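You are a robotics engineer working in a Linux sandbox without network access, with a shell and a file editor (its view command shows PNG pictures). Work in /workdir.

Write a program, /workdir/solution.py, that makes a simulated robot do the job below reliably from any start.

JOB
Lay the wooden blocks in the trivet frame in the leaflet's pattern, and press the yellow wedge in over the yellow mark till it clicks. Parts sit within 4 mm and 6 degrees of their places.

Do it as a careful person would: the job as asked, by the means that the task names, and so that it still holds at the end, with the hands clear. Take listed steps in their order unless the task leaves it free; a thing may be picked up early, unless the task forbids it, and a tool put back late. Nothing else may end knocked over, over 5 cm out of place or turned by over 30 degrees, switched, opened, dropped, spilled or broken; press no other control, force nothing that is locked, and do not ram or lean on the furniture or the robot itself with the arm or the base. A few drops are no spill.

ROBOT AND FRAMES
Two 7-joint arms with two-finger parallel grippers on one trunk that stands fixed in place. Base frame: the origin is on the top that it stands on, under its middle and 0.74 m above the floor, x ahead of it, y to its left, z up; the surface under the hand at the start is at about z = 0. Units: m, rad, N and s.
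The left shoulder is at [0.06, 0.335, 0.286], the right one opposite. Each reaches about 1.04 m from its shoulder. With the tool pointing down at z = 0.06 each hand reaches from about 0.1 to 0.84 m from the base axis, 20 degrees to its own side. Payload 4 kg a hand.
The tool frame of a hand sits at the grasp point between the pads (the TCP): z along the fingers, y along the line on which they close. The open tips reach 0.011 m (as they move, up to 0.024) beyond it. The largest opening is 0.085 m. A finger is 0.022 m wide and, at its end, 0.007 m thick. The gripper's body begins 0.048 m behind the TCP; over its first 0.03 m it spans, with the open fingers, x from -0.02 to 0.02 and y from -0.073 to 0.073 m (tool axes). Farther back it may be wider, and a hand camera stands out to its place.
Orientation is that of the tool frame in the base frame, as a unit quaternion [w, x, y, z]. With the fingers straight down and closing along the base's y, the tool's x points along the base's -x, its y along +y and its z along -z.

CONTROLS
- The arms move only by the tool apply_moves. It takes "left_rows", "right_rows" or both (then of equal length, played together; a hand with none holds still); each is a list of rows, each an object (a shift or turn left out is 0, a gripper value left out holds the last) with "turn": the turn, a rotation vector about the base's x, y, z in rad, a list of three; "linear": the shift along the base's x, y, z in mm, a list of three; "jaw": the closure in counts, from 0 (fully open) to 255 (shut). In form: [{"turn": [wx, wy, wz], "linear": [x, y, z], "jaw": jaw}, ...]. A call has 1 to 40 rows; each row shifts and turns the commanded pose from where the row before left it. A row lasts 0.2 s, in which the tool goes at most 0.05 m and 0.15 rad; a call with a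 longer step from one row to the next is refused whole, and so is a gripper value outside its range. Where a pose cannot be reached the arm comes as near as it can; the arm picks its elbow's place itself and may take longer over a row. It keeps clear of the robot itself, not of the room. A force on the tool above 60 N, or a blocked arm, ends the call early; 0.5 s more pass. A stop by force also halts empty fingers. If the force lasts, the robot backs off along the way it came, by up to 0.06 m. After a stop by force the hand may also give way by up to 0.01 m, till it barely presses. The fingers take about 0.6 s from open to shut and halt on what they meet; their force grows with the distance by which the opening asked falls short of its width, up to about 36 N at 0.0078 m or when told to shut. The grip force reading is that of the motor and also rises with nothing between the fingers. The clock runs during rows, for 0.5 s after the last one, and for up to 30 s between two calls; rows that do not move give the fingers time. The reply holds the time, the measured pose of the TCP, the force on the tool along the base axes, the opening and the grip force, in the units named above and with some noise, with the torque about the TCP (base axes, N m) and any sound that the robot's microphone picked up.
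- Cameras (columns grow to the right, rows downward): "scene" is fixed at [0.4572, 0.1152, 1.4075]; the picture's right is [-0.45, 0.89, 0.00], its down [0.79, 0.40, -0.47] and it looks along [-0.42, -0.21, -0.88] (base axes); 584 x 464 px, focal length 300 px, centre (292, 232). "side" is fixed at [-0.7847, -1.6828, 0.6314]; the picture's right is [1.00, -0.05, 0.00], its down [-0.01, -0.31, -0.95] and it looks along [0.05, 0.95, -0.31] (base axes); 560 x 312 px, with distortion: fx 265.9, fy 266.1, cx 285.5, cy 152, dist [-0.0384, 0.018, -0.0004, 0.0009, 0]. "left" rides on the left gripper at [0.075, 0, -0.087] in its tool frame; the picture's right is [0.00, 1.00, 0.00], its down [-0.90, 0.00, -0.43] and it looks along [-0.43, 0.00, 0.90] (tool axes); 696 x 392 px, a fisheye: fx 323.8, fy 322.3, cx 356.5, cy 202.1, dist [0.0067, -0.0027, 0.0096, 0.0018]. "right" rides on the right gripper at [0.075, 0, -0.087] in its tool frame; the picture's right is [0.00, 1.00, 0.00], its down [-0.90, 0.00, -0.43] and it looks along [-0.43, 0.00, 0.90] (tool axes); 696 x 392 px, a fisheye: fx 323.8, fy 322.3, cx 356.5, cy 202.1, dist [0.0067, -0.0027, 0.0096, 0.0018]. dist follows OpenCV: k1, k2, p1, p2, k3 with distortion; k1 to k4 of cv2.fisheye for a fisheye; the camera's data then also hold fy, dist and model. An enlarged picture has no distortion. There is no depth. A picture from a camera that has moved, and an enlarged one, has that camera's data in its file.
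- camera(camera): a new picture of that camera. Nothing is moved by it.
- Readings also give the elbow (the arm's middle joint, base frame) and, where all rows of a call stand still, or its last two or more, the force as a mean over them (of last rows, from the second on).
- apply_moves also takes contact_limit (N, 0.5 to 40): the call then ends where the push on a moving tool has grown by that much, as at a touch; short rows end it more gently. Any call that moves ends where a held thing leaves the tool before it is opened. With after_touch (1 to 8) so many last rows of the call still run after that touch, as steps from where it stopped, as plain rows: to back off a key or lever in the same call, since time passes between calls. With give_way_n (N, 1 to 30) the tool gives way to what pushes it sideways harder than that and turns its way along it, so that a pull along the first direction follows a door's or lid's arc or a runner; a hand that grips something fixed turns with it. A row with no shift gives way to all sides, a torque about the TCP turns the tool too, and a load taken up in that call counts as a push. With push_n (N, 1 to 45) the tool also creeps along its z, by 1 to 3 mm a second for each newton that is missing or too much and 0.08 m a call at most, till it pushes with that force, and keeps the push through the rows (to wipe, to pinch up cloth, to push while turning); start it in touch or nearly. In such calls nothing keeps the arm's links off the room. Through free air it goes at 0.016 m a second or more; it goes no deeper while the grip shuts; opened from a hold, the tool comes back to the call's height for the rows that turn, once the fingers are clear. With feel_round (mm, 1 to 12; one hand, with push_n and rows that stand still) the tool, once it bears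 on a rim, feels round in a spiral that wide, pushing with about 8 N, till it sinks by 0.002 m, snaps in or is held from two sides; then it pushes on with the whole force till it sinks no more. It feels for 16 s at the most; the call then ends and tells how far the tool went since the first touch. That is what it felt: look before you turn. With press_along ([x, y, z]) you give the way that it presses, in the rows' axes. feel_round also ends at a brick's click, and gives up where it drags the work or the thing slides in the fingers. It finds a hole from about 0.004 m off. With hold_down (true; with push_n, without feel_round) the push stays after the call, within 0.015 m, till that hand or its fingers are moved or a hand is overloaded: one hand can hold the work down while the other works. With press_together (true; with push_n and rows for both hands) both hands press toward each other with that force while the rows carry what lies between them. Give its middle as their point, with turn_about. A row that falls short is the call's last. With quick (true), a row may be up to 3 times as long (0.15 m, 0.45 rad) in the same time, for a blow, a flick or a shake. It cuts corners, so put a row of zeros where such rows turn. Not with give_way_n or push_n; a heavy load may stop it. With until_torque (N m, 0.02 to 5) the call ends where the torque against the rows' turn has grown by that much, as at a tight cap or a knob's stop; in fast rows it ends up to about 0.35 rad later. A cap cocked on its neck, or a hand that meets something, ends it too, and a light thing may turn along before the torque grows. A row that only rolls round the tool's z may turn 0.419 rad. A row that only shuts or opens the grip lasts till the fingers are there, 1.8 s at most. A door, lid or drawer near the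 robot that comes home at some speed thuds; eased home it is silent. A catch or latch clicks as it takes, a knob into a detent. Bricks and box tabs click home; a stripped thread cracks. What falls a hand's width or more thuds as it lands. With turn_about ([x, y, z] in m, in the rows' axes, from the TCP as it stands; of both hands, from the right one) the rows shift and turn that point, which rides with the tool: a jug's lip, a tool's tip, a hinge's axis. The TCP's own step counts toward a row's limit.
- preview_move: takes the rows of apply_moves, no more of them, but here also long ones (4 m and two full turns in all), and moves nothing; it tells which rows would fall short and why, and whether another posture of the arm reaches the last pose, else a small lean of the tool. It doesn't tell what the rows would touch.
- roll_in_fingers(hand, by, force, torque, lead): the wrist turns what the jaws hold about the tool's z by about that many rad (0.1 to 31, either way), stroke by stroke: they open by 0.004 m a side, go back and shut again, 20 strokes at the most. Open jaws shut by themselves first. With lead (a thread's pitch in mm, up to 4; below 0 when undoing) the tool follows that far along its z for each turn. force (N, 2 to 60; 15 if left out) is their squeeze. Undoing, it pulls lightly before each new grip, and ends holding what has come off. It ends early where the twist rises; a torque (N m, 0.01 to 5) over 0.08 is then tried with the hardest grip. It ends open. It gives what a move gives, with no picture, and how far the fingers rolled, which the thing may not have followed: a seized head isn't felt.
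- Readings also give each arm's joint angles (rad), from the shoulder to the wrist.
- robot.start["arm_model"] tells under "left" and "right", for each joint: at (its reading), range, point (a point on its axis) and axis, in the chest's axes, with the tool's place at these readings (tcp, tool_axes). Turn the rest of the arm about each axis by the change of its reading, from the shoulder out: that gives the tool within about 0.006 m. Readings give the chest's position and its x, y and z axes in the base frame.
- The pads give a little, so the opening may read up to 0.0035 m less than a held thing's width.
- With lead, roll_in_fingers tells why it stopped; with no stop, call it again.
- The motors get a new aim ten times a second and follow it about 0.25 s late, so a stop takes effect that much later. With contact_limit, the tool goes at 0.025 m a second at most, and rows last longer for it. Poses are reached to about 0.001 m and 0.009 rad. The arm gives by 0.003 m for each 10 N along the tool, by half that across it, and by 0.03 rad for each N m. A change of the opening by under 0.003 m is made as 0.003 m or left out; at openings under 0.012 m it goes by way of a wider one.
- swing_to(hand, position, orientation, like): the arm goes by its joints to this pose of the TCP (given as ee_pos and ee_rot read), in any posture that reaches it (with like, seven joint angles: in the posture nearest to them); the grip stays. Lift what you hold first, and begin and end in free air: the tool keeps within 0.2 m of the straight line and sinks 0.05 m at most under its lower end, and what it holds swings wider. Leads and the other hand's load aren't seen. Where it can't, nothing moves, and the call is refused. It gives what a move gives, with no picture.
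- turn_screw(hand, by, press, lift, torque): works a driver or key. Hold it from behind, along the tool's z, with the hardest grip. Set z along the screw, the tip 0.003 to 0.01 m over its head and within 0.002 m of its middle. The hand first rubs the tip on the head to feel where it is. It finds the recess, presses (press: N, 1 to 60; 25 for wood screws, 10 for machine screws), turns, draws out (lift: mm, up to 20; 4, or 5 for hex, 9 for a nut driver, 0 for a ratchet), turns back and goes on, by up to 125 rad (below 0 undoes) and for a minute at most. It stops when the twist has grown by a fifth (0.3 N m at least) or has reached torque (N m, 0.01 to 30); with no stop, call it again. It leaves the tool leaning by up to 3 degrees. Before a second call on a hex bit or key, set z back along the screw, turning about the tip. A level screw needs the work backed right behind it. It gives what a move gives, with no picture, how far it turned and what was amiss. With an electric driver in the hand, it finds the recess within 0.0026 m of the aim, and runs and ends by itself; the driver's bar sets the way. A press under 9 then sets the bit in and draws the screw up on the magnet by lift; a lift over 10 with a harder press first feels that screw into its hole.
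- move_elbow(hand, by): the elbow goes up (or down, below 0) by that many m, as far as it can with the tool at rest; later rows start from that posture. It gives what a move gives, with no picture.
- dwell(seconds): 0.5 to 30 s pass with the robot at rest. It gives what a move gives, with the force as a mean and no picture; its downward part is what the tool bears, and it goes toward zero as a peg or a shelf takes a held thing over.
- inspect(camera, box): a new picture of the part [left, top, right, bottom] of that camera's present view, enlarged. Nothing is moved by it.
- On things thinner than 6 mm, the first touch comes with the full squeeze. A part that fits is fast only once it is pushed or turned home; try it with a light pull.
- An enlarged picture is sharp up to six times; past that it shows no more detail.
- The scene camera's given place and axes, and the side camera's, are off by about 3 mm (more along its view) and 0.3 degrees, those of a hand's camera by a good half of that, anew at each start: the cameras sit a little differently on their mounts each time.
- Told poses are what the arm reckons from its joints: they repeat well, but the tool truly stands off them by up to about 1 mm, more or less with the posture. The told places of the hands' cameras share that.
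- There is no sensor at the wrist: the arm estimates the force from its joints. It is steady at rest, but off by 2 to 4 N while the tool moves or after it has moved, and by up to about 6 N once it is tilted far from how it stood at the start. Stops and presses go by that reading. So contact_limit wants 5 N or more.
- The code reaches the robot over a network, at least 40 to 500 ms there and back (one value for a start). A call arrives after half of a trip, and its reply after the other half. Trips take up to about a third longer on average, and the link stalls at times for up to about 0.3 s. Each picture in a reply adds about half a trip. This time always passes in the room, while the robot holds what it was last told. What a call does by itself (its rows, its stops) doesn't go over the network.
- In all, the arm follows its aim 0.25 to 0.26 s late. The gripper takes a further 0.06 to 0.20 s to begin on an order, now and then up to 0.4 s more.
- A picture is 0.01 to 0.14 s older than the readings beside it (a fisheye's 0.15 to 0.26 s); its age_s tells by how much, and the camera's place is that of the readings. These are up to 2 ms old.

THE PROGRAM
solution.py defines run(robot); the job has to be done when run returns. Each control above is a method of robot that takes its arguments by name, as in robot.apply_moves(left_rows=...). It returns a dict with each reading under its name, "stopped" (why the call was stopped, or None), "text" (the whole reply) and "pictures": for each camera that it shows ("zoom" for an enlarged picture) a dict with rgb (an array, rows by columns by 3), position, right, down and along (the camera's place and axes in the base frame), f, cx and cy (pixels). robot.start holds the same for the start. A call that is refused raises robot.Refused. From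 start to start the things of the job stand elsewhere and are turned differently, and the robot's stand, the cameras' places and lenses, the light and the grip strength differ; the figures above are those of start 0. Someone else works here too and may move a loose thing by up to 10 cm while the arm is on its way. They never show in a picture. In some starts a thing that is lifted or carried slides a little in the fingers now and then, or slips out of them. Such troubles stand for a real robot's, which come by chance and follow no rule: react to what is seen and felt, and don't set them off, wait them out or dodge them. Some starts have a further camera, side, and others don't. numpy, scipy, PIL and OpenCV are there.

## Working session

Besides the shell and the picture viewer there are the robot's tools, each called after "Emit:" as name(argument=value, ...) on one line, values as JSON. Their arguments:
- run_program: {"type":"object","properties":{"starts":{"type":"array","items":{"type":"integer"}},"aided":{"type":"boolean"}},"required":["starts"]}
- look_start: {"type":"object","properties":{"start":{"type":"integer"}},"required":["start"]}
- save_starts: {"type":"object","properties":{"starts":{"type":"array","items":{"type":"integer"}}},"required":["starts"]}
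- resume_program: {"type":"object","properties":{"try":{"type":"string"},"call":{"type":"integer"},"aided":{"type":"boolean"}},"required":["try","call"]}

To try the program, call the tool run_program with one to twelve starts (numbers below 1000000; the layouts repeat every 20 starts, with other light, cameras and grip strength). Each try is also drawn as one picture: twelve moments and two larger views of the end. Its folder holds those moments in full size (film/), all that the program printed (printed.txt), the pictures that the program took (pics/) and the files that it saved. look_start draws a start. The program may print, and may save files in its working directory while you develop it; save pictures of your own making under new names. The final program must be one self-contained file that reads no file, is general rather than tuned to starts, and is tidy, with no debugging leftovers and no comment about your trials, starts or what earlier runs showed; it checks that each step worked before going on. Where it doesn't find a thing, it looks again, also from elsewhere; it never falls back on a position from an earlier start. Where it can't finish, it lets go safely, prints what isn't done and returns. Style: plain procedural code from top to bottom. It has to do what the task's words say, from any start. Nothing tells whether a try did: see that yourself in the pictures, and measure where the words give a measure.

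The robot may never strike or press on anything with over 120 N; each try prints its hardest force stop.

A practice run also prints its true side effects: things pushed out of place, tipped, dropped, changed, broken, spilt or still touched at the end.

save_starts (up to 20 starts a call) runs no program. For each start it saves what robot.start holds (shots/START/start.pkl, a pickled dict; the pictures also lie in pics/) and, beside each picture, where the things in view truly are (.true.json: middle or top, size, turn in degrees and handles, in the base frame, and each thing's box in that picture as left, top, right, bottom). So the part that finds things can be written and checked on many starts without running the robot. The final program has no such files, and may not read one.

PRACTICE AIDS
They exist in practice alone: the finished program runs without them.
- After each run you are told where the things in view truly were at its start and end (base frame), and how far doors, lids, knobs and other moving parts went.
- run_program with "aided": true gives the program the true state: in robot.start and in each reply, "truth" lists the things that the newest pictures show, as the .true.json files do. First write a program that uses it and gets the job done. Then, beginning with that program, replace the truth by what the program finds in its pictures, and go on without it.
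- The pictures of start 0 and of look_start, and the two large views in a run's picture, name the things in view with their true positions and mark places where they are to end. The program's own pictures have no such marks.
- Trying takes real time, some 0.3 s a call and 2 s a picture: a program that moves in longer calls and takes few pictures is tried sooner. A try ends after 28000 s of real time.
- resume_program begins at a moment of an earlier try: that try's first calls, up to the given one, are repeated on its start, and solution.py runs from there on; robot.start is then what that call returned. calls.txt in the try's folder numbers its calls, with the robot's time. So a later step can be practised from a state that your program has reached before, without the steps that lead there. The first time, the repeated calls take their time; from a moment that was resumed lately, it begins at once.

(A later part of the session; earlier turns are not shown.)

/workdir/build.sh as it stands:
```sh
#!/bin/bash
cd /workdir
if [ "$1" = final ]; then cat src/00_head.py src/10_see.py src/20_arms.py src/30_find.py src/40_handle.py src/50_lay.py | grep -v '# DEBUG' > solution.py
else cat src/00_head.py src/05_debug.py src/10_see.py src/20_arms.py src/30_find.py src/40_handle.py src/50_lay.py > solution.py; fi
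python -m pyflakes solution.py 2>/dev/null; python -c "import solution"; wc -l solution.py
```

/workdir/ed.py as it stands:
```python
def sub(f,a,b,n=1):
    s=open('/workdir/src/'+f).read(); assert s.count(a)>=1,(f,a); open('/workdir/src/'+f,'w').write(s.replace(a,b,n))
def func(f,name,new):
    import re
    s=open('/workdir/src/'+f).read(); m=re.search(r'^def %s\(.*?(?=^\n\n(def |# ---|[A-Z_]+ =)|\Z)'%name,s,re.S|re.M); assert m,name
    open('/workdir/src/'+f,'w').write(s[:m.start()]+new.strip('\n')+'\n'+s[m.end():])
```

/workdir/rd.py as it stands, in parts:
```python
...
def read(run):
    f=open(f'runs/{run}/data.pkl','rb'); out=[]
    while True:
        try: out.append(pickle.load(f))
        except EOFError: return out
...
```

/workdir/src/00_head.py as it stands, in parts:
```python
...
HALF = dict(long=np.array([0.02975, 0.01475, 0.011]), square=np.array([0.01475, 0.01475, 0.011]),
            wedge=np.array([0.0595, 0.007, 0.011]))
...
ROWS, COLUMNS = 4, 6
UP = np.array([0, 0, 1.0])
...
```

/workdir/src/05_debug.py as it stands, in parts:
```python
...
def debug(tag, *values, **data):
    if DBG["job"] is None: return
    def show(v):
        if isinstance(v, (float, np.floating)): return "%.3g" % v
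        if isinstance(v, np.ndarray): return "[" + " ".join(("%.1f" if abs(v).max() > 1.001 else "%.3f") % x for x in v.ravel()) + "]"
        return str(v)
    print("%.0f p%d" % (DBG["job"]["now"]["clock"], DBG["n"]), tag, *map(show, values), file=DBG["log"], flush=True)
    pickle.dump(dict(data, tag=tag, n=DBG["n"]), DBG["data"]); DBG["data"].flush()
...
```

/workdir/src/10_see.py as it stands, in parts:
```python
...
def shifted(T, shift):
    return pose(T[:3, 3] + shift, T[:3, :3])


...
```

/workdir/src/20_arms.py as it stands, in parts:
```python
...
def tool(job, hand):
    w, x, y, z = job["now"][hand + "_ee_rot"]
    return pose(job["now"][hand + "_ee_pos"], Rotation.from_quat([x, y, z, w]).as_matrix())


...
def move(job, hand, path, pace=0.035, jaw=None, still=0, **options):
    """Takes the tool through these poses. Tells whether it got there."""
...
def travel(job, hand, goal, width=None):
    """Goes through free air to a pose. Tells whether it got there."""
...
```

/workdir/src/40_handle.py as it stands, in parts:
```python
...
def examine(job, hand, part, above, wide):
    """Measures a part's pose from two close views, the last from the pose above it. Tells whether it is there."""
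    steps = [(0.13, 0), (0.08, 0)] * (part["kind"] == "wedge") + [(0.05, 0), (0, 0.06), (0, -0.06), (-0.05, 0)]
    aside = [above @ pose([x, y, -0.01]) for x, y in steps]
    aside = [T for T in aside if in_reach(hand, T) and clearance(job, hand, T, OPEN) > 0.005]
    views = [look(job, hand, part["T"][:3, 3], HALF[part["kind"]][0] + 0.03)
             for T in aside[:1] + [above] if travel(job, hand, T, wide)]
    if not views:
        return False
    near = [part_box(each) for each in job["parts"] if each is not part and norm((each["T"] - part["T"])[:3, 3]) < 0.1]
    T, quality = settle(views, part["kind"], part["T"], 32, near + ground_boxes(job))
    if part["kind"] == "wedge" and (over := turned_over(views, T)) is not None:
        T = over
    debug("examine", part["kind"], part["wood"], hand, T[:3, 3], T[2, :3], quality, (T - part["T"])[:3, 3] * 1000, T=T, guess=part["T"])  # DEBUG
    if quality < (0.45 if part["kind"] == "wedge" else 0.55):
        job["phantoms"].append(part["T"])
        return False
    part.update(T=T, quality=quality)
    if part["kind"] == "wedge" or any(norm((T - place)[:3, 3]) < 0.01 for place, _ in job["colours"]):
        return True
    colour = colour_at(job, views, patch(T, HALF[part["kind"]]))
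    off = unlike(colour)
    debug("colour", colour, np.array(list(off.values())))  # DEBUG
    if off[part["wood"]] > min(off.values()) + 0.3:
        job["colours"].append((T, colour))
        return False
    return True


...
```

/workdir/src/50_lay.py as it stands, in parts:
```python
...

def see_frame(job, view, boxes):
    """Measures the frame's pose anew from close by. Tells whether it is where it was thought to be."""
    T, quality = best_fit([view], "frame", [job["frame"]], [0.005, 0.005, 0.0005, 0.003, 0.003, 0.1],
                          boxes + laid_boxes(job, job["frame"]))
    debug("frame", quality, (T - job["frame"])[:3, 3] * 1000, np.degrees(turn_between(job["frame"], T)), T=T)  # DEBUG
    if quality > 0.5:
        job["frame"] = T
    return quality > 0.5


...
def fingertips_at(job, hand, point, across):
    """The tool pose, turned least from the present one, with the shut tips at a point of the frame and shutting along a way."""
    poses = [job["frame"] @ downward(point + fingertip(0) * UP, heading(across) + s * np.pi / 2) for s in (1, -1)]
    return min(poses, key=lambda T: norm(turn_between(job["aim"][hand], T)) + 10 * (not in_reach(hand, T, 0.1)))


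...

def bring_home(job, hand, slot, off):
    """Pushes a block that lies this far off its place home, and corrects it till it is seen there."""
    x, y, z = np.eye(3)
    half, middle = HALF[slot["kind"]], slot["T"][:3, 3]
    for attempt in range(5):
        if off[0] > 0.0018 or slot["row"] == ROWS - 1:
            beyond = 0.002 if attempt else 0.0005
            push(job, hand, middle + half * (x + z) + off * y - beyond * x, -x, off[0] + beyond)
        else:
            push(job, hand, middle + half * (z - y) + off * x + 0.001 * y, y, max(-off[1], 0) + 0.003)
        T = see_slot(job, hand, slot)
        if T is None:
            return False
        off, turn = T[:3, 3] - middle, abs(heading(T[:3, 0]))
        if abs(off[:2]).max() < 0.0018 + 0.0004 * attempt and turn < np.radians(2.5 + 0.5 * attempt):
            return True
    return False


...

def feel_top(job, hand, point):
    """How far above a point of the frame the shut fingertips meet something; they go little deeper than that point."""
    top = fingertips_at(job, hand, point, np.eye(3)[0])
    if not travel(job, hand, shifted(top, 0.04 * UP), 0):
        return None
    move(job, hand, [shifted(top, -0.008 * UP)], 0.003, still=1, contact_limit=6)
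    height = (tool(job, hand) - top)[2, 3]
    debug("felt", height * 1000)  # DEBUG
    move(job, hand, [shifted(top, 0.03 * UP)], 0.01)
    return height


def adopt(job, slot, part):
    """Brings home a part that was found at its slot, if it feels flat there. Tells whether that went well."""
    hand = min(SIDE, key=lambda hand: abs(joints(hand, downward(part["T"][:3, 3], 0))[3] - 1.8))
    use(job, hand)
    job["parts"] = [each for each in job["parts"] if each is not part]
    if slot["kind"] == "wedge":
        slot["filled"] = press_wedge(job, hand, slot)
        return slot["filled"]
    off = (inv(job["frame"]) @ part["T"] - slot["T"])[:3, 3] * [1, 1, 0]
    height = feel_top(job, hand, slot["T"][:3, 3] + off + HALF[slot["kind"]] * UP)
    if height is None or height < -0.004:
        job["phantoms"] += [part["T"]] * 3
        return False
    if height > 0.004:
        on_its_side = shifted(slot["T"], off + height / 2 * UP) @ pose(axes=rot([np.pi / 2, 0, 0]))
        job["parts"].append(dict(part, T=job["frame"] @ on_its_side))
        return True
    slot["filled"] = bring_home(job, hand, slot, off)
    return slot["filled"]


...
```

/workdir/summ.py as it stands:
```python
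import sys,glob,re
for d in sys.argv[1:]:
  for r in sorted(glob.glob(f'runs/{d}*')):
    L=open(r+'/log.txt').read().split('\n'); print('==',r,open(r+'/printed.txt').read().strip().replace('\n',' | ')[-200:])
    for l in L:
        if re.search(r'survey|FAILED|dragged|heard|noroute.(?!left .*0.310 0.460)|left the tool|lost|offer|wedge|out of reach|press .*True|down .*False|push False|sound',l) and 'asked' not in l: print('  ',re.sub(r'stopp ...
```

View /tmp/a.png

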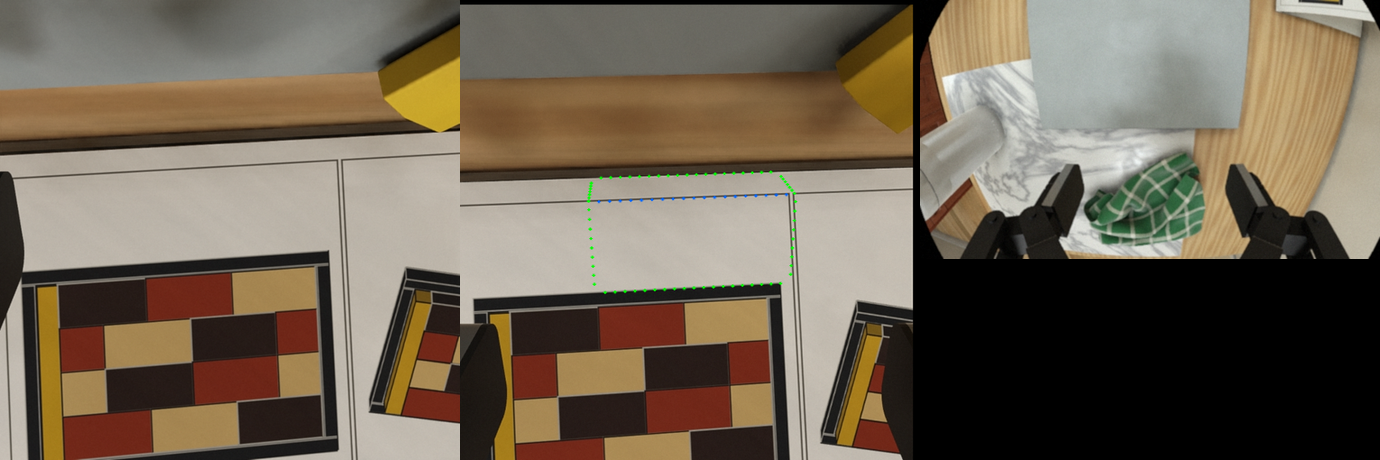

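```bash
cd /workdir; python - <<'E'
import glob,re,numpy as np
R={w:[] for w in ('maple','cherry','walnut')}
for f in sorted(glob.glob('runs/01[6-9]_*/log.txt')+glob.glob('runs/02*/log.txt')):
    L=open(f).read().split('\n')
    for i,l in enumerate(L):
        if ' colour ' in l:
            e=L[i-1].split(); wood=e[4]
            a=[np.array(x.split(),float) for x in re.findall(r'\[(.*?)\]',l)]
            q=float(re.search(r'\] ([\d.]+) \[',L[i-1]).group(1))
            real=bool(re.search(r' grip 0\.0[2-6]',L[i+1]))
            R[wood].append((a[1].min(),real,q,f.split('/')[1],e[1],a[0],a[1]))
for w,r in R.items():
    real=sorted((x for x in r if x[1]),key=lambda x:-x[0]); print(w,len(real),[ (x[0],x[2]) for x in real[:8]], 'lowq',sorted(x[2] for x in real)[:8])
    for x in sorted((x for x in r if not x[1] and (x[0]>1.7 or x[2]<.66)),key=lambda x:-x[0])[:22]: print('   ',x[0],x[2:])
E
```

```text
maple 282 [(np.float64(2.8), 0.892), (np.float64(2.7), 0.711), (np.float64(2.6), 0.829), (np.float64(2.5), 0.795), (np.float64(2.2), 0.837), (np.float64(2.2), 0.892), (np.float64(2.1), 0.859), (np.float64(2.1), 0.829)] lowq [0.638, 0.638, 0.656, 0.699, 0.71, 0.711, 0.725, 0.736]
    2.6 (0.864, '020_start65', 'p148', array([0.111, 0.254, 0.809]), array([2.6, 8.9, 7.6]))
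    2.1 (0.845, '020_start62', 'p185', array([0.099, 0.208, 0.409]), array([2.1, 5.6, 4.9]))
    1.9 (0.778, '018_start41', 'p61', array([0.1  , 0.213, 0.319]), array([1.9, 5.1, 4.6]))
    1.8 (0.86, '020_start65', 'p44', array([0.131, 0.305, 0.738]), array([1.8, 8.6, 7.5]))
cherry 230 [(np.float64(3.8), 0.869), (np.float64(3.1), 0.821), (np.float64(2.9), 0.829), (np.float64(2.8), 0.753), (np.float64(2.7), 0.853), (np.float64(2.7), 0.859), (np.float64(2.7), 0.808), (np.float64(2.7), 0.815)] lowq [0.682, 0.693, 0.698, 0.703, 0.704, 0.705, 0.708, 0.716]
    2.4 (0.744, '020_start60', 'p143', array([ 0.624,  0.302, -0.339]), array([6.8, 2.4, 5.5]))
    2.4 (0.845, '020_start60', 'p153', array([ 0.605,  0.288, -0.327]), array([6.6, 2.4, 5.2]))
    1.9 (0.867, '020_start60', 'p133', array([ 0.594,  0.212, -0.29 ]), array([6.8, 1.9, 4.8]))
walnut 212 [(np.float64(3.2), 0.753), (np.float64(2.8), 0.801), (np.float64(2.5), 0.817), (np.float64(2.5), 0.816), (np.float64(2.5), 0.819), (np.float64(2.5), 0.823), (np.float64(2.4), 0.819), (np.float64(2.4), 0.81)] lowq [0.642, 0.643, 0.689, 0.698, 0.705, 0.709, 0.716, 0.718]
    2.8 (0.569, '023_start63', 'p20', array([0.024, 0.027, 0.15 ]), array([3.2, 3.3, 2.8]))
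    2.7 (0.715, '020_start63', 'p200', array([ 0.1,  0. , -1.6]), array([10.7,  6.5,  2.7]))
    2.6 (0.728, '020_start63', 'p228', array([ 0.1,  0. , -1.6]), array([10.5,  6.3,  2.6]))
    2.2 (0.614, '020_start48', 'p349', array([ 0. ,  0. , -1.2]), array([7.7, 4.8, 2.2]))
    2.0 (0.579, '020_start48', 'p171', array([ 0. ,  0. , -1.1]), array([6.9, 4.4, 2. ]))
    2.0 (0.58, '020_start48', 'p382', array([ 0. ,  0. , -1.1]), array([7.2, 4.5, 2. ]))
    1.9 (0.64, '020_start48', 'p316', array([ 0. ,  0. , -1.1]), array([6.6, 4.3, 1.9]))
    1.7 (0.564, '020_start48', 'p191', array([ 0.045,  0.002, -0.954]), array([6. , 3.9, 1.7]))
    0.6 (0.572, '020_start60', 'p208', array([ 0.24 ,  0.112, -0.955]), array([5.1, 2.9, 0.6]))
    0.6 (0.599, '020_start60', 'p348', array([ 0.2,  0.1, -1. ]), array([5.1, 3.2, 0.6]))
    0.5 (0.577, '020_start60', 'p370', array([ 0.3,  0.2, -1.2]), array([6.1, 3.6, 0.5]))
    0.4 (0.572, '020_start60', 'p248', array([ 0.3,  0.2, -1.2]), array([6.6, 3.6, 0.4]))
    0.3 (0.552, '020_start60', 'p268', array([ 0.3,  0.2, -1.2]), array([6.3, 3.5, 0.3]))
```

```bash
cd /workdir; python - <<'E'
from ed import *
sub('40_handle.py','else 0.55):','else 0.61):')
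s=open('src/50_lay.py').read()
a=s.index('def feel_top'); b=s.index('def adopt')
s=s[:a]+s[b:]; open('src/50_lay.py','w').write(s)
sub('50_lay.py','def bring_home(','''def feel_top(job, hand, slot, off):
    """How much higher than a flat block's top the shut fingertips meet something, this far off a slot's middle."""
    top = fingertips_at(job, hand, slot["T"][:3, 3] + [*off[:2], HALF[slot["kind"]][2]], np.eye(3)[0])
    if not travel(job, hand, shifted(top, 0.03 * UP), 0):
        return -np.inf
    move(job, hand, [shifted(top, -0.008 * UP)], 0.003, still=1, contact_limit=6)
    height = (tool(job, hand) - top)[2, 3]
    debug("felt", height * 1000)  # DEBUG
    move(job, hand, [shifted(top, 0.03 * UP)], 0.01)
    return height


def bring_home(''')
sub('50_lay.py','''        if abs(off[:2]).max() < 0.0018 + 0.0004 * attempt and turn < np.radians(2.5 + 0.5 * attempt):
            return True
''','''        along, across = abs(off[:2]) < 0.0018 + 0.0004 * attempt
        if along and turn < np.radians(2.5 + 0.5 * attempt):
            if across:
                return True
            if slot["row"] == ROWS - 1:  # Between the wall and the other rows, a block that lies flat is in line.
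                return abs(feel_top(job, hand, slot, off)) < FLUSH
''')
sub('50_lay.py','''    height = feel_top(job, hand, slot["T"][:3, 3] + off + HALF[slot["kind"]] * UP)
    if height is None or height < -0.004:''','''    height = feel_top(job, hand, slot, off)
    if height < -FLUSH - 0.001:''')
sub('50_lay.py','if height > 0.004:','if height > FLUSH:')
sub('50_lay.py','''laying

def see_frame''','''laying

FLUSH = 0.003


def see_frame''')
E
./build.sh; grep -h " slot " runs/017_*/log.txt runs/020*/log.txt | grep -v "0.9[0-9]* \[" | python -c "
import sys,re,numpy as np
v=[np.array(re.findall(r'\[(.*?)\]',l)[1].split(),float) for l in sys.stdin if l.count('[')==2]
v=np.array([x for x in v if len(x)==2]); print(len(v),v.mean(0),v.std(0),np.percentile(v[:,1],[1,5,50,95,99]))"
```

```text
1581 solution.py
504 [ 0.42381151 -1.26684722] [1.52830488 1.94040374] [-6.985 -5.    -0.5    0.5    1.   ]
```

Emit:
run_program(starts=[80,81,82,83,85,86,88,89,93,95,96,99])

```text
start 80: the program ran to its end; ended at 1032 s after 490 calls; force stops 0; side effects: none; picture: runs/024_start80/film.png
truly, at the start (base frame, m): trivet frame middle [0.267, -0.024, 0.017], turned -7.0 degrees; long walnut block middle [0.252, -0.417, 0.021], turned -150.0 degrees; long maple block middle [0.356, -0.156, 0.021], turned -95.0 degrees; long cherry block middle [0.453, -0.32, 0.021], turned -66.0 degrees; square maple block middle [0.217, 0.33, 0.021], turned 62.0 degrees; long cherry block middle [0.344, 0.323, 0.021], turned 168.0 degrees; long walnut block middle [0.339, -0.239, 0.021], turned 48.0 degrees; square maple block middle [0.264, -0.247, 0.021], turned -163.0 degrees; square cherry block middle [0.286, 0.148, 0.021], turned -165.0 degrees; long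 walnut block middle [0.136, 0.24, 0.011], turned -13.0 degrees; long maple block middle [0.387, -0.397, 0.021], turned -28.0 degrees; square cherry block middle [0.3, 0.26, 0.021], turned -94.0 degrees; long maple block middle [0.489, 0.063, 0.021], turned 96.0 degrees; long cherry block middle [0.424, 0.028, 0.021], turned -111.0 degrees; long walnut block middle [0.172, -0.303, 0.017], turned 16.0 degrees; locking wedge middle [0.43, -0.097, 0.017], turned 30.0 degrees
truly, at the end (base frame, m): trivet frame middle [0.267, -0.024, 0.017], turned -7.0 degrees; long walnut block middle [0.291, -0.011, 0.028], turned 173.0 degrees; long maple block middle [0.265, 0.022, 0.028], turned -7.0 degrees; long cherry block middle [0.231, -0.004, 0.027], turned -7.0 degrees; square maple block middle [0.335, -0.017, 0.029], turned -7.0 degrees; long cherry block middle [0.254, -0.067, 0.028], turned 173.0 degrees; long walnut block middle [0.205, 0.029, 0.027], turned -7.0 degrees; square maple block middle [0.187, 0.002, 0.027], turned 173.0 degrees; square cherry block middle [0.332, -0.046, 0.029], turned 173.0 degrees; long walnut block middle [0.228, -0.033, 0.027], turned 173.0 degrees; long maple block middle [0.194, -0.06, 0.027], turned -7.0 degrees; square cherry block middle [0.183, -0.028, 0.027], turned -97.0 degrees; long maple block middle [0.287, -0.041, 0.028], turned -7.0 degrees; long cherry block middle [0.324, 0.015, 0.029], turned 173.0 degrees; long walnut block middle [0.313, -0.074, 0.029], turned -7.0 degrees; locking wedge middle [0.356, -0.035, 0.029], turned 173.0 degrees
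filled 15 pictures 104

start 81: the program ran to its end; ended at 854 s after 445 calls; force stops 0; side effects: none; picture: runs/024_start81/film.png
truly, at the start (base frame, m): trivet frame middle [0.266, -0.014, 0.017], turned 2.0 degrees; long walnut block middle [0.406, -0.363, 0.021], turned -18.0 degrees; long maple block middle [0.365, -0.22, 0.021], turned -93.0 degrees; long cherry block middle [0.3, -0.22, 0.021], turned -91.0 degrees; square maple block middle [0.229, 0.287, 0.021], turned 14.0 degrees; long cherry block middle [0.385, 0.257, 0.021], turned -89.0 degrees; long walnut block middle [0.43, -0.22, 0.021], turned -84.0 degrees; square maple block middle [0.176, -0.343, 0.015], turned -19.0 degrees; square cherry block middle [0.3, 0.114, 0.021], turned -98.0 degrees; long walnut block middle [0.218, 0.203, 0.021], turned -141.0 degrees; long maple block middle [0.309, -0.372, 0.021], turned 19.0 degrees; square cherry block middle [0.284, 0.335, 0.021], turned 174.0 degrees; long maple block middle [0.365, 0.16, 0.021], turned -89.0 degrees; long cherry block middle [0.456, -0.132, 0.021], turned -137.0 degrees; long walnut block middle [0.189, -0.274, 0.02], turned -26.0 degrees; locking wedge middle [0.452, 0.018, 0.017], turned 135.0 degrees
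truly, at the end (base frame, m): trivet frame middle [0.266, -0.014, 0.017], turned 2.0 degrees; long walnut block middle [0.197, 0.029, 0.027], turned 2.0 degrees; long maple block middle [0.289, -0.027, 0.028], turned 2.0 degrees; long cherry block middle [0.261, -0.059, 0.028], turned -177.0 degrees; square maple block middle [0.183, -0.001, 0.027], turned -88.0 degrees; long cherry block middle [0.228, 0.0, 0.027], turned -178.0 degrees; long walnut block middle [0.288, 0.003, 0.028], turned 2.0 degrees; square maple block middle [0.333, 0.004, 0.029], turned -88.0 degrees; square cherry block middle [0.184, -0.031, 0.027], turned -88.0 degrees; long walnut block middle [0.229, -0.029, 0.027], turned -178.0 degrees; long maple block middle [0.256, 0.031, 0.028], turned 2.0 degrees; square cherry block middle [0.334, -0.026, 0.029], turned 92.0 degrees; long maple block middle [0.201, -0.061, 0.027], turned -177.0 degrees; long cherry block middle [0.316, 0.033, 0.029], turned -178.0 degrees; long walnut block middle [0.32, -0.056, 0.029], turned -178.0 degrees; locking wedge middle [0.356, -0.011, 0.029], turned -178.0 degrees
filled 15 pictures 95

start 82: the program ran to its end; ended at 831 s after 447 calls; force stops 0; side effects: none; picture: runs/024_start82/film.png
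truly, at the start (base frame, m): trivet frame middle [0.231, -0.196, 0.019], turned 114.0 degrees; long walnut block middle [0.338, -0.457, 0.021], turned 79.0 degrees; long maple block middle [0.415, -0.25, 0.021], turned -170.0 degrees; long cherry block middle [0.449, -0.39, 0.021], turned -161.0 degrees; square maple block middle [0.258, 0.311, 0.021], turned 85.0 degrees; long cherry block middle [0.396, 0.216, 0.021], turned 135.0 degrees; long walnut block middle [0.48, -0.093, 0.021], turned -49.0 degrees; square maple block middle [0.153, -0.383, 0.011], turned 155.0 degrees; square cherry block middle [0.301, 0.046, 0.021], turned -47.0 degrees; long walnut block middle [0.137, 0.167, 0.011], turned -84.0 degrees; long maple block middle [0.341, -0.372, 0.021], turned 124.0 degrees; square cherry block middle [0.298, 0.212, 0.021], turned -94.0 degrees; long maple block middle [0.398, 0.033, 0.021], turned 53.0 degrees; long cherry block middle [0.394, 0.115, 0.021], turned -122.0 degrees; long walnut block middle [0.207, -0.373, 0.021], turned -81.0 degrees; locking wedge middle [0.419, -0.078, 0.021], turned 0.0 degrees
truly, at the end (base frame, m): trivet frame middle [0.231, -0.196, 0.019], turned 114.0 degrees; long walnut block middle [0.208, -0.182, 0.029], turned 114.0 degrees; long maple block middle [0.235, -0.17, 0.029], turned 114.0 degrees; long cherry block middle [0.275, -0.185, 0.029], turned 114.0 degrees; square maple block middle [0.25, -0.278, 0.029], turned 114.0 degrees; long cherry block middle [0.168, -0.167, 0.029], turned 114.0 degrees; long walnut block middle [0.217, -0.276, 0.029], turned 114.0 degrees; square maple block middle [0.189, -0.14, 0.029], turned -156.0 degrees; square cherry block middle [0.277, -0.266, 0.029],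 turned -66.0 degrees; long walnut block middle [0.251, -0.13, 0.029], turned -66.0 degrees; long maple block middle [0.299, -0.24, 0.029], turned 114.0 degrees; square cherry block middle [0.217, -0.129, 0.029], turned -156.0 degrees; long maple block middle [0.192, -0.222, 0.029], turned -66.0 degrees; long cherry block middle [0.232, -0.237, 0.029], turned 114.0 degrees; long walnut block middle [0.259, -0.225, 0.029], turned -66.0 degrees; locking wedge middle [0.195, -0.114, 0.029], turned -67.0 degrees
filled 15 pictures 96

start 83: the program ran to its end; ended at 1267 s after 601 calls; force stops 0; side effects: none; picture: runs/024_start83/film.png
truly, at the start (base frame, m): trivet frame middle [0.285, 0.07, 0.019], turned -90.0 degrees; long walnut block middle [0.358, -0.285, 0.021], turned 77.0 degrees; long maple block middle [0.365, -0.12, 0.021], turned -93.0 degrees; long cherry block middle [0.309, -0.12, 0.021], turned -95.0 degrees; square maple block middle [0.145, 0.396, 0.011], turned 143.0 degrees; long cherry block middle [0.427, 0.382, 0.021], turned 39.0 degrees; long walnut block middle [0.449, -0.132, 0.021], turned 154.0 degrees; square maple block middle [0.259, -0.303, 0.021], turned -58.0 degrees; square cherry block middle [0.282, 0.307, 0.021], turned -37.0 degrees; long walnut block middle [0.173, 0.24, 0.016], turned -109.0 degrees; long maple block middle [0.435, -0.231, 0.021], turned 18.0 degrees; square cherry block middle [0.296, 0.386, 0.021], turned 79.0 degrees; long maple block middle [0.468, 0.249, 0.021], turned -2.0 degrees; long cherry block middle [0.419, 0.177, 0.021], turned -151.0 degrees; long walnut block middle [0.245, -0.131, 0.021], turned -97.0 degrees; locking wedge middle [0.449, 0.002, 0.017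], turned -129.0 degrees
truly, at the end (base frame, m): trivet frame middle [0.285, 0.07, 0.019], turned -90.0 degrees; long walnut block middle [0.271, 0.108, 0.029], turned 90.0 degrees; long maple block middle [0.331, 0.077, 0.029], turned -90.0 degrees; long cherry block middle [0.331, 0.017, 0.029], turned -90.0 degrees; square maple block middle [0.301, 0.002, 0.029], turned 90.0 degrees; long cherry block middle [0.24, 0.077, 0.029], turned -90.0 degrees; long walnut block middle [0.331, 0.137, 0.029], turned 90.0 degrees; square maple block middle [0.3, 0.152, 0.029], turned -90.0 degrees; square cherry block middle [0.271, 0.002, 0.029], turned 180.0 degrees; long walnut block middle [0.24, 0.017, 0.029], turned -90.0 degrees; long maple block middle [0.271, 0.048, 0.029], turned 90.0 degrees; square cherry block middle [0.271, 0.153, 0.029], turned 90.0 degrees; long maple block middle [0.241, 0.137, 0.029], turned -90.0 degrees; long cherry block middle [0.301, 0.107, 0.029], turned -90.0 degrees; long walnut block middle [0.301, 0.047, 0.029], turned -90.0 degrees; locking wedge middle [0.285, -0.02, 0.029], turned -90.0 degrees
filled 15 pictures 142

start 85: the program ran to its end; ended at 927 s after 457 calls; force stops 0; side effects: none; picture: runs/024_start85/film.png
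truly, at the start (base frame, m): trivet frame middle [0.285, -0.13, 0.019], turned -90.0 degrees; long walnut block middle [0.259, -0.516, 0.021], turned -124.0 degrees; long maple block middle [0.459, -0.206, 0.021], turned 90.0 degrees; long cherry block middle [0.296, -0.297, 0.021], turned -113.0 degrees; square maple block middle [0.147, 0.15, 0.011], turned -80.0 degrees; long cherry block middle [0.307, 0.239, 0.021], turned -38.0 degrees; long walnut block middle [0.384, -0.283, 0.021], turned -66.0 degrees; square maple block middle [0.159, -0.316, 0.011], turned 104.0 degrees; square cherry block middle [0.31, 0.037, 0.021], turned 76.0 degrees; long walnut block middle [0.222, 0.233, 0.021], turned -63.0 degrees; long maple block middle [0.394, -0.512, 0.021], turned -106.0 degrees; square cherry block middle [0.296, 0.088, 0.021], turned 1.0 degrees; long maple block middle [0.431, -0.021, 0.021], turned 12.0 degrees; long cherry block middle [0.395, 0.056, 0.021], turned 44.0 degrees; long walnut block middle [0.157, -0.457, 0.011], turned 144.0 degrees; locking wedge middle [0.451, -0.107, 0.017], turned -101.0 degrees
truly, at the end (base frame, m): trivet frame middle [0.285, -0.13, 0.019], turned -90.0 degrees; long walnut block middle [0.301, -0.152, 0.029], turned -90.0 degrees; long maple block middle [0.331, -0.122, 0.029], turned 90.0 degrees; long cherry block middle [0.24, -0.123, 0.029], turned 90.0 degrees; square maple block middle [0.301, -0.047, 0.029], turned -90.0 degrees; long cherry block middle [0.301, -0.092, 0.029], turned -90.0 degrees; long walnut block middle [0.331, -0.062, 0.029], turned -90.0 degrees; square maple block middle [0.301, -0.197, 0.029], turned 90.0 degrees; square cherry block middle [0.271, -0.047, 0.029], turned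 0.0 degrees; long walnut block middle [0.271, -0.092, 0.029], turned -90.0 degrees; long maple block middle [0.271, -0.153, 0.029], turned -90.0 degrees; square cherry block middle [0.271, -0.198, 0.029], turned 90.0 degrees; long maple block middle [0.24, -0.063, 0.029], turned 90.0 degrees; long cherry block middle [0.331, -0.182, 0.029], turned 90.0 degrees; long walnut block middle [0.24, -0.183, 0.029], turned -90.0 degrees; locking wedge middle [0.285, -0.22, 0.029], turned 90.0 degrees
filled 15 pictures 97

start 86: the program ran to its end; ended at 1030 s after 528 calls; force stops 0; side effects: none; picture: runs/024_start86/film.png
truly, at the start (base frame, m): trivet frame middle [0.28, 0.131, 0.019], turned -88.0 degrees; long walnut block middle [0.358, -0.196, 0.021], turned -123.0 degrees; long maple block middle [0.367, -0.055, 0.021], turned -91.0 degrees; long cherry block middle [0.289, -0.071, 0.021], turned 169.0 degrees; square maple block middle [0.196, 0.501, 0.021], turned 117.0 degrees; long cherry block middle [0.42, 0.481, 0.021], turned 64.0 degrees; long walnut block middle [0.432, -0.053, 0.021], turned -82.0 degrees; square maple block middle [0.244, -0.219, 0.021], turned -153.0 degrees; square cherry block middle [0.283, 0.363, 0.021], turned -24.0 degrees; long walnut block middle [0.251, 0.495, 0.021], turned -95.0 degrees; long maple block middle [0.435, -0.2, 0.021], turned 173.0 degrees; square cherry block middle [0.284, 0.422, 0.021], turned -92.0 degrees; long maple block middle [0.431, 0.223, 0.021], turned 158.0 degrees; long cherry block middle [0.463, 0.349, 0.021], turned 0.0 degrees; long walnut block middle [0.172, -0.096, 0.016], turned -18.0 degrees; locking wedge middle [0.485, -0.032, 0.017], turned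 10.0 degrees
truly, at the end (base frame, m): trivet frame middle [0.28, 0.131, 0.019], turned -88.0 degrees; long walnut block middle [0.323, 0.2, 0.029], turned -88.0 degrees; long maple block middle [0.325, 0.141, 0.029], turned -88.0 degrees; long cherry block middle [0.235, 0.137, 0.029], turned 92.0 degrees; square maple block middle [0.298, 0.064, 0.029], turned 92.0 degrees; long cherry block middle [0.294, 0.169, 0.029], turned -88.0 degrees; long walnut block middle [0.264, 0.168, 0.029], turned -88.0 degrees; square maple block middle [0.293, 0.214, 0.029], turned -178.0 degrees; square cherry block middle [0.269, 0.064, 0.029], turned -178.0 degrees; long walnut block middle [0.297, 0.109, 0.029], turned -88.0 degrees; long maple block middle [0.267, 0.109, 0.029], turned -88.0 degrees; square cherry block middle [0.263, 0.213, 0.029], turned 2.0 degrees; long maple block middle [0.232, 0.197, 0.029], turned 92.0 degrees; long cherry block middle [0.328, 0.081, 0.029], turned -88.0 degrees; long walnut block middle [0.238, 0.078, 0.029], turned -88.0 degrees; locking wedge middle [0.284, 0.041, 0.029], turned 92.0 degrees
filled 15 pictures 120

start 88: the program ran to its end; ended at 820 s after 466 calls; force stops 0; side effects: none; picture: runs/024_start88/film.png
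truly, at the start (base frame, m): trivet frame middle [0.26, -0.058, 0.019], turned -70.0 degrees; long walnut block middle [0.383, -0.406, 0.021], turned 24.0 degrees; long maple block middle [0.48, -0.13, 0.021], turned 53.0 degrees; long cherry block middle [0.464, -0.334, 0.021], turned -68.0 degrees; square maple block middle [0.231, 0.347, 0.021], turned 107.0 degrees; long cherry block middle [0.392, 0.273, 0.021], turned -89.0 degrees; long walnut block middle [0.373, -0.234, 0.021], turned 50.0 degrees; square maple block middle [0.143, -0.251, 0.011], turned -63.0 degrees; square cherry block middle [0.284, 0.321, 0.021], turned 157.0 degrees; long walnut block middle [0.143, 0.252, 0.011], turned 58.0 degrees; long maple block middle [0.295, -0.356, 0.021], turned -115.0 degrees; square cherry block middle [0.281, 0.215, 0.021], turned 41.0 degrees; long maple block middle [0.333, 0.134, 0.021], turned -125.0 degrees; long cherry block middle [0.481, 0.166, 0.021], turned -103.0 degrees; long walnut block middle [0.251, -0.254, 0.021], turned -54.0 degrees; locking wedge middle [0.422, 0.059, 0.017], turned -145.0 degrees
truly, at the end (base frame, m): trivet frame middle [0.26, -0.058, 0.019], turned -70.0 degrees; long walnut block middle [0.279, 0.021, 0.029], turned 110.0 degrees; long maple block middle [0.3, -0.035, 0.029], turned 110.0 degrees; long cherry block middle [0.321, -0.091, 0.029], turned -70.0 degrees; square maple block middle [0.298, -0.115, 0.029], turned 110.0 degrees; long cherry block middle [0.215, -0.066, 0.029], turned -70.0 degrees; long walnut block middle [0.282, -0.073, 0.029], turned -70.0 degrees; square maple block middle [0.246, 0.025, 0.029], turned -70.0 degrees; square cherry block middle [0.27, -0.126, 0.029], turned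 20.0 degrees; long walnut block middle [0.236, -0.122, 0.029], turned 110.0 degrees; long maple block middle [0.195, -0.01, 0.029], turned -70.0 degrees; square cherry block middle [0.218, 0.015, 0.029], turned 20.0 degrees; long maple block middle [0.255, -0.084, 0.029], turned -70.0 degrees; long cherry block middle [0.262, -0.017, 0.029], turned -70.0 degrees; long walnut block middle [0.234, -0.028, 0.029], turned -70.0 degrees; locking wedge middle [0.291, -0.142, 0.029], turned -70.0 degrees
filled 15 pictures 100

start 89: the program ran to its end; ended at 909 s after 462 calls; force stops 0; side effects: none; picture: runs/024_start89/film.png
truly, at the start (base frame, m): trivet frame middle [0.265, 0.03, 0.017], turned 178.0 degrees; long walnut block middle [0.273, -0.368, 0.021], turned 26.0 degrees; long maple block middle [0.41, -0.14, 0.021], turned 93.0 degrees; long cherry block middle [0.3, -0.198, 0.021], turned -15.0 degrees; square maple block middle [0.144, 0.175, 0.011], turned 42.0 degrees; long cherry block middle [0.433, 0.24, 0.021], turned -19.0 degrees; long walnut block middle [0.388, -0.229, 0.021], turned 52.0 degrees; square maple block middle [0.199, -0.354, 0.021], turned 161.0 degrees; square cherry block middle [0.3, 0.16, 0.021], turned -89.0 degrees; long walnut block middle [0.15, 0.242, 0.011], turned 143.0 degrees; long maple block middle [0.432, -0.333, 0.021], turned 143.0 degrees; square cherry block middle [0.29, 0.317, 0.021], turned 35.0 degrees; long maple block middle [0.365, 0.16, 0.021], turned -89.0 degrees; long cherry block middle [0.44, 0.17, 0.021], turned -46.0 degrees; long walnut block middle [0.141, -0.241, 0.011], turned -52.0 degrees; locking wedge middle [0.441, 0.039, 0.017], turned -26.0 degrees
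truly, at the end (base frame, m): trivet frame middle [0.265, 0.03, 0.017], turned 178.0 degrees; long walnut block middle [0.303, 0.043, 0.028], turned 178.0 degrees; long maple block middle [0.243, 0.045, 0.028], turned 178.0 degrees; long cherry block middle [0.211, -0.014, 0.027], turned -2.0 degrees; square maple block middle [0.347, 0.012, 0.029], turned -2.0 degrees; long cherry block middle [0.302, 0.013, 0.028], turned -2.0 degrees; long walnut block middle [0.331, -0.018, 0.029], turned -2.0 degrees; square maple block middle [0.197, 0.016, 0.027], turned -92.0 degrees; square cherry block middle [0.348, 0.042, 0.029], turned -92.0 degrees; long walnut block middle [0.242, 0.015, 0.028], turned -2.0 degrees; long maple block middle [0.271, -0.016, 0.028], turned 178.0 degrees; square cherry block middle [0.198, 0.047, 0.027], turned -2.0 degrees; long maple block middle [0.334, 0.073, 0.029], turned -2.0 degrees; long cherry block middle [0.274, 0.074, 0.028], turned -2.0 degrees; long walnut block middle [0.214, 0.076, 0.027], turned -2.0 degrees; locking wedge middle [0.175, 0.033, 0.027], turned 178.0 degrees
filled 15 pictures 98

start 93: the program ran to its end; ended at 950 s after 493 calls; force stops 0; side effects: none; picture: runs/024_start93/film.png
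truly, at the start (base frame, m): trivet frame middle [0.264, -0.075, 0.019], turned -132.0 degrees; long walnut block middle [0.365, -0.436, 0.021], turned -145.0 degrees; long maple block middle [0.432, -0.289, 0.021], turned 97.0 degrees; long cherry block middle [0.329, -0.349, 0.021], turned 23.0 degrees; square maple block middle [0.147, 0.189, 0.011], turned 9.0 degrees; long cherry block middle [0.397, 0.286, 0.021], turned 156.0 degrees; long walnut block middle [0.452, -0.187, 0.021], turned -106.0 degrees; square maple block middle [0.149, -0.399, 0.011], turned -61.0 degrees; square cherry block middle [0.313, 0.094, 0.021], turned 77.0 degrees; long walnut block middle [0.222, 0.272, 0.021], turned 130.0 degrees; long maple block middle [0.434, -0.378, 0.021], turned 0.0 degrees; square cherry block middle [0.291, 0.247, 0.021], turned -17.0 degrees; long maple block middle [0.365, 0.11, 0.021], turned -89.0 degrees; long cherry block middle [0.492, -0.007, 0.021], turned 100.0 degrees; long walnut block middle [0.238, -0.426, 0.021], turned 63.0 degrees; locking wedge middle [0.42, -0.08, 0.021], turned 0.0 degrees
truly, at the end (base frame, m): trivet frame middle [0.264, -0.075, 0.019], turned -132.0 degrees; long walnut block middle [0.343, -0.056, 0.029], turned -132.0 degrees; long maple block middle [0.239, -0.082, 0.029], turned -132.0 degrees; long cherry block middle [0.301, -0.058, 0.029], turned 48.0 degrees; square maple block middle [0.331, -0.025, 0.029], turned 48.0 degrees; long cherry block middle [0.262, -0.145, 0.029], turned -132.0 degrees; long walnut block middle [0.261, -0.102, 0.029], turned -132.0 degrees; square maple block middle [0.23, -0.135, 0.029], turned 48.0 degrees; square cherry block middle [0.208, -0.115, 0.029],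 turned 48.0 degrees; long walnut block middle [0.279, -0.038, 0.029], turned 48.0 degrees; long maple block middle [0.303, -0.1, 0.029], turned 48.0 degrees; square cherry block middle [0.309, -0.005, 0.029], turned -42.0 degrees; long maple block middle [0.276, 0.005, 0.029], turned -133.0 degrees; long cherry block middle [0.236, -0.039, 0.029], turned 47.0 degrees; long walnut block middle [0.196, -0.084, 0.029], turned 47.0 degrees; locking wedge middle [0.203, -0.142, 0.029], turned 47.0 degrees
filled 15 pictures 110

start 95: the program ran to its end; ended at 940 s after 452 calls; force stops 0; side effects: none; picture: runs/024_start95/film.png
truly, at the start (base frame, m): trivet frame middle [0.216, -0.002, 0.017], turned 1.0 degrees; long walnut block middle [0.268, -0.292, 0.021], turned 13.0 degrees; long maple block middle [0.4, -0.093, 0.021], turned -65.0 degrees; long cherry block middle [0.397, -0.264, 0.021], turned -104.0 degrees; square maple block middle [0.18, 0.348, 0.021], turned -136.0 degrees; long cherry block middle [0.379, 0.374, 0.021], turned -86.0 degrees; long walnut block middle [0.432, 0.015, 0.021], turned 137.0 degrees; square maple block middle [0.169, -0.356, 0.021], turned 162.0 degrees; square cherry block middle [0.259, 0.179, 0.021], turned 18.0 degrees; long walnut block middle [0.089, 0.215, 0.011], turned 168.0 degrees; long maple block middle [0.362, -0.355, 0.021], turned 19.0 degrees; square cherry block middle [0.25, 0.31, 0.021], turned -94.0 degrees; long maple block middle [0.316, 0.165, 0.021], turned 76.0 degrees; long cherry block middle [0.428, 0.223, 0.021], turned 124.0 degrees; long walnut block middle [0.203, -0.235, 0.021], turned 94.0 degrees; locking wedge middle [0.294, -0.16, 0.017], turned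 -10.0 degrees
truly, at the end (base frame, m): trivet frame middle [0.216, -0.002, 0.017], turned 1.0 degrees; long walnut block middle [0.178, -0.016, 0.027], turned 1.0 degrees; long maple block middle [0.238, -0.016, 0.028], turned 1.0 degrees; long cherry block middle [0.268, 0.044, 0.029], turned 1.0 degrees; square maple block middle [0.283, 0.015, 0.029], turned -179.0 degrees; long cherry block middle [0.209, -0.046, 0.028], turned -179.0 degrees; long walnut block middle [0.148, 0.043, 0.027], turned -179.0 degrees; square maple block middle [0.133, 0.013, 0.027], turned -89.0 degrees; square cherry block middle [0.133, -0.017, 0.027], turned 1.0 degrees; long walnut block middle [0.269, -0.045, 0.029], turned 1.0 degrees; long maple block middle [0.208, 0.044, 0.028], turned 1.0 degrees; square cherry block middle [0.284, -0.015, 0.029], turned -179.0 degrees; long maple block middle [0.149, -0.048, 0.027], turned 1.0 degrees; long cherry block middle [0.178, 0.013, 0.027], turned -179.0 degrees; long walnut block middle [0.238, 0.014, 0.028], turned -179.0 degrees; locking wedge middle [0.306, 0.0, 0.029], turned -179.0 degrees
filled 15 pictures 98

start 96: the program ran to its end; ended at 1078 s after 511 calls; force stops 0; side effects: none; picture: runs/024_start96/film.png
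truly, at the start (base frame, m): trivet frame middle [0.285, -0.03, 0.019], turned -90.0 degrees; long walnut block middle [0.33, -0.404, 0.021], turned 13.0 degrees; long maple block middle [0.474, -0.239, 0.021], turned -123.0 degrees; long cherry block middle [0.3, -0.22, 0.021], turned -91.0 degrees; square maple block middle [0.172, 0.191, 0.015], turned 138.0 degrees; long cherry block middle [0.371, 0.241, 0.021], turned -175.0 degrees; long walnut block middle [0.476, -0.044, 0.021], turned 16.0 degrees; square maple block middle [0.175, -0.372, 0.011], turned 6.0 degrees; square cherry block middle [0.3, 0.16, 0.021], turned -89.0 degrees; long walnut block middle [0.168, 0.329, 0.011], turned 80.0 degrees; long maple block middle [0.371, -0.321, 0.021], turned -97.0 degrees; square cherry block middle [0.293, 0.213, 0.021], turned 158.0 degrees; long maple block middle [0.377, 0.171, 0.021], turned -79.0 degrees; long cherry block middle [0.461, 0.077, 0.021], turned 6.0 degrees; long walnut block middle [0.235, -0.228, 0.021], turned 160.0 degrees; locking wedge middle [0.396, 0.053, 0.017], turned -174.0 degrees
truly, at the end (base frame, m): trivet frame middle [0.285, -0.03, 0.019], turned -90.0 degrees; long walnut block middle [0.301, -0.052, 0.029], turned 90.0 degrees; long maple block middle [0.241, 0.037, 0.029], turned -91.0 degrees; long cherry block middle [0.331, -0.082, 0.029], turned -90.0 degrees; square maple block middle [0.301, -0.097, 0.029], turned -180.0 degrees; long cherry block middle [0.241, -0.023, 0.029], turned 90.0 degrees; long walnut block middle [0.331, 0.038, 0.029], turned 90.0 degrees; square maple block middle [0.301, 0.053, 0.029], turned 0.0 degrees; square cherry block middle [0.271, 0.052, 0.029], turned -180.0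 degrees; long walnut block middle [0.24, -0.083, 0.029], turned 90.0 degrees; long maple block middle [0.331, -0.023, 0.029], turned -90.0 degrees; square cherry block middle [0.271, -0.098, 0.029], turned 180.0 degrees; long maple block middle [0.271, -0.053, 0.029], turned -90.0 degrees; long cherry block middle [0.301, 0.008, 0.029], turned 90.0 degrees; long walnut block middle [0.271, 0.007, 0.029], turned -90.0 degrees; locking wedge middle [0.285, -0.12, 0.029], turned -90.0 degrees
filled 15 pictures 119

start 99: the program ran to its end; ended at 774 s after 419 calls; force stops 0; side effects: none; picture: runs/024_start99/film.png
truly, at the start (base frame, m): trivet frame middle [0.285, -0.08, 0.019], turned -90.0 degrees; long walnut block middle [0.374, -0.423, 0.021], turned -108.0 degrees; long maple block middle [0.473, -0.105, 0.021], turned -139.0 degrees; long cherry block middle [0.3, -0.27, 0.021], turned -91.0 degrees; square maple block middle [0.158, 0.2, 0.011], turned -43.0 degrees; long cherry block middle [0.428, 0.252, 0.021], turned -139.0 degrees; long walnut block middle [0.422, -0.219, 0.021], turned 46.0 degrees; square maple block middle [0.233, -0.416, 0.021], turned 173.0 degrees; square cherry block middle [0.311, 0.107, 0.021], turned -84.0 degrees; long walnut block middle [0.205, 0.106, 0.021], turned -93.0 degrees; long maple block middle [0.318, -0.437, 0.021], turned -95.0 degrees; square cherry block middle [0.29, 0.191, 0.021], turned 86.0 degrees; long maple block middle [0.444, 0.032, 0.021], turned 52.0 degrees; long cherry block middle [0.374, 0.091, 0.021], turned -69.0 degrees; long walnut block middle [0.168, -0.32, 0.016], turned -49.0 degrees; locking wedge middle [0.42, -0.08, 0.021], turned 0.0 degrees
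truly, at the end (base frame, m): trivet frame middle [0.285, -0.08, 0.019], turned -90.0 degrees; long walnut block middle [0.301, -0.102, 0.029], turned -90.0 degrees; long maple block middle [0.24, -0.013, 0.029], turned -91.0 degrees; long cherry block middle [0.331, -0.132, 0.029], turned -90.0 degrees; square maple block middle [0.301, 0.003, 0.029], turned 0.0 degrees; long cherry block middle [0.24, -0.073, 0.029], turned -91.0 degrees; long walnut block middle [0.331, -0.012, 0.029], turned 90.0 degrees; square maple block middle [0.301, -0.147, 0.029], turned -180.0 degrees; square cherry block middle [0.27, 0.003, 0.029], turned -90.0 degrees; long walnut block middle [0.271, -0.042, 0.029], turned -90.0 degrees; long maple block middle [0.271, -0.102, 0.029], turned -90.0 degrees; square cherry block middle [0.27, -0.147, 0.029], turned 0.0 degrees; long maple block middle [0.331, -0.072, 0.029], turned 90.0 degrees; long cherry block middle [0.301, -0.042, 0.029], turned -90.0 degrees; long walnut block middle [0.241, -0.133, 0.029], turned -91.0 degrees; locking wedge middle [0.285, -0.17, 0.029], turned -90.0 degrees
filled 15 pictures 91
```

```bash
cd /workdir; ls runs/024_start83; python summ.py 024 | grep -v -E "examine wedge|plan .* wedge|offer|heard: snap" | cut -c1-150
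```

```text
calls.txt
data.pkl
film
film.png
log.txt
pics
printed.txt
solution.py
texts.txt
== runs/024_start80 filled 15 pictures 104
   123 p21 survey 18 15 [0.266 -0.025 0.018]
   1023 p104 press -1.87 [-1.2, 3.1, 14.8] True
== runs/024_start81 filled 15 pictures 95
   114 p21 survey 18 15 [0.266 -0.014 0.016]
   847 p95 press -1.97 [-4.9, 3.6, 18.4] True
== runs/024_start82 filled 15 pictures 96
   89 p11 noroute left [0.410 0.330 0.440] [0.370 0.500 0.200]
   114 p20 survey 17 15 [0.230 -0.196 0.018]
   352 p43 push False [0.515 -0.676 0.563] 0
   806 p95 reply right None ['right hand out of reach, approached as far as the arm can: row 13 (row 13: joint 4 at its end (1 i
   807 p95 reply right None ['right hand out of reach, approached as far as the arm can: row 3 (row 3: joint 4 at its end (1 is 
   807 p95 push False [1.4 5.6 15.0] 0
   819 p96 press -3 [-3.2, -3.4, 19.3] True
== runs/024_start83 filled 15 pictures 142
   122 p21 survey 18 15 [0.285 0.069 0.020]
   595 p70 FAILED step
   629 p78 survey 8 7 [0.285 0.069 0.019]
   884 p102 reply left  5 (left hand): the held thing left the tool; 
   884 p102 FAILED step
   884 p102 lost left 0
   913 p110 survey 8 3 [0.285 0.069 0.019]
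   1074 p124 reply left  23 (left hand): the held thing left the tool; 
   1074 p124 FAILED step
   1074 p124 lost left 0
   1111 p132 survey 8 1 [0.285 0.069 0.019]
   1260 p142 press -0.789 [-4.2, -1.5, 18.5] True
== runs/024_start85 filled 15 pictures 97
   52 p10 survey 7 15 [0.286 -0.128 0.019]
   815 p82 FAILED step
   858 p90 survey 7 1 [0.286 -0.128 0.017]
   899 p93 down 6.2 False [0.3 -0.2 1.8]
   921 p97 press -0.564 [0.1, -3.4, 16.0] True
== runs/024_start86 filled 15 pictures 120
   122 p21 survey 18 15 [0.280 0.133 0.020]
   169 p23 reply right  4 (right hand): the held thing left the tool; 
   169 p23 lost right 0
   169 p23 FAILED step
   200 p31 survey 8 15 [0.280 0.133 0.020]
   465 p59 reply left  4 (left hand): the held thing left the tool; 
   465 p59 lost left 0
   465 p59 FAILED step
   498 p67 survey 8 9 [0.280 0.133 0.019]
   1023 p120 press -1.24 [-1.5, 3.4, 17.9] True
== runs/024_start88 filled 15 pictures 100
   48 p11 survey 8 15 [0.262 -0.056 0.019]
   571 p71 FAILED step
   599 p79 survey 8 4 [0.261 -0.057 0.018]
   814 p100 press -2.77 [-1.4, 0.8, 14.7] True
== runs/024_start89 filled 15 pictures 98
   57 p11 survey 8 15 [0.265 0.029 0.016]
   82 p13 FAILED step
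   114 p21 survey 8 15 [0.265 0.029 0.016]
   901 p98 press -2.48 [-1.3, 3.6, 18.3] True
== runs/024_start93 filled 15 pictures 110
   92 p11 noroute left [0.410 0.330 0.440] [0.370 0.500 0.200]
   118 p20 survey 17 15 [0.265 -0.074 0.018]
   433 p52 FAILED step
   461 p60 survey 8 9 [0.265 -0.074 0.019]
   939 p110 press -2.54 [-2.5, 6.3, 19.5] True
== runs/024_start95 filled 15 pictures 98
   56 p11 survey 8 15 [0.217 -0.003 0.017]
   483 p53 FAILED step
   517 p61 survey 8 7 [0.216 -0.002 0.017]
   932 p98 press -2.89 [-2.7, 0.8, 13.6] True
== runs/024_start96 filled 15 pictures 119
   122 p21 survey 18 15 [0.283 -0.028 0.018]
   166 p23 reply right  3 (right hand): the held thing left the tool; 
   166 p23 lost right 0
   166 p23 FAILED step
   264 p41 survey 18 15 [0.283 -0.029 0.018]
   1068 p119 press -2.96 [-3.9, 0.6, 14.0] True
== runs/024_start99 filled 15 pictures 91
   93 p11 noroute left [0.410 0.330 0.440] [0.370 0.500 0.200]
   120 p20 survey 17 15 [0.285 -0.079 0.019]
   765 p91 press -2.65 [-1.9, 1.3, 17.0] True
```

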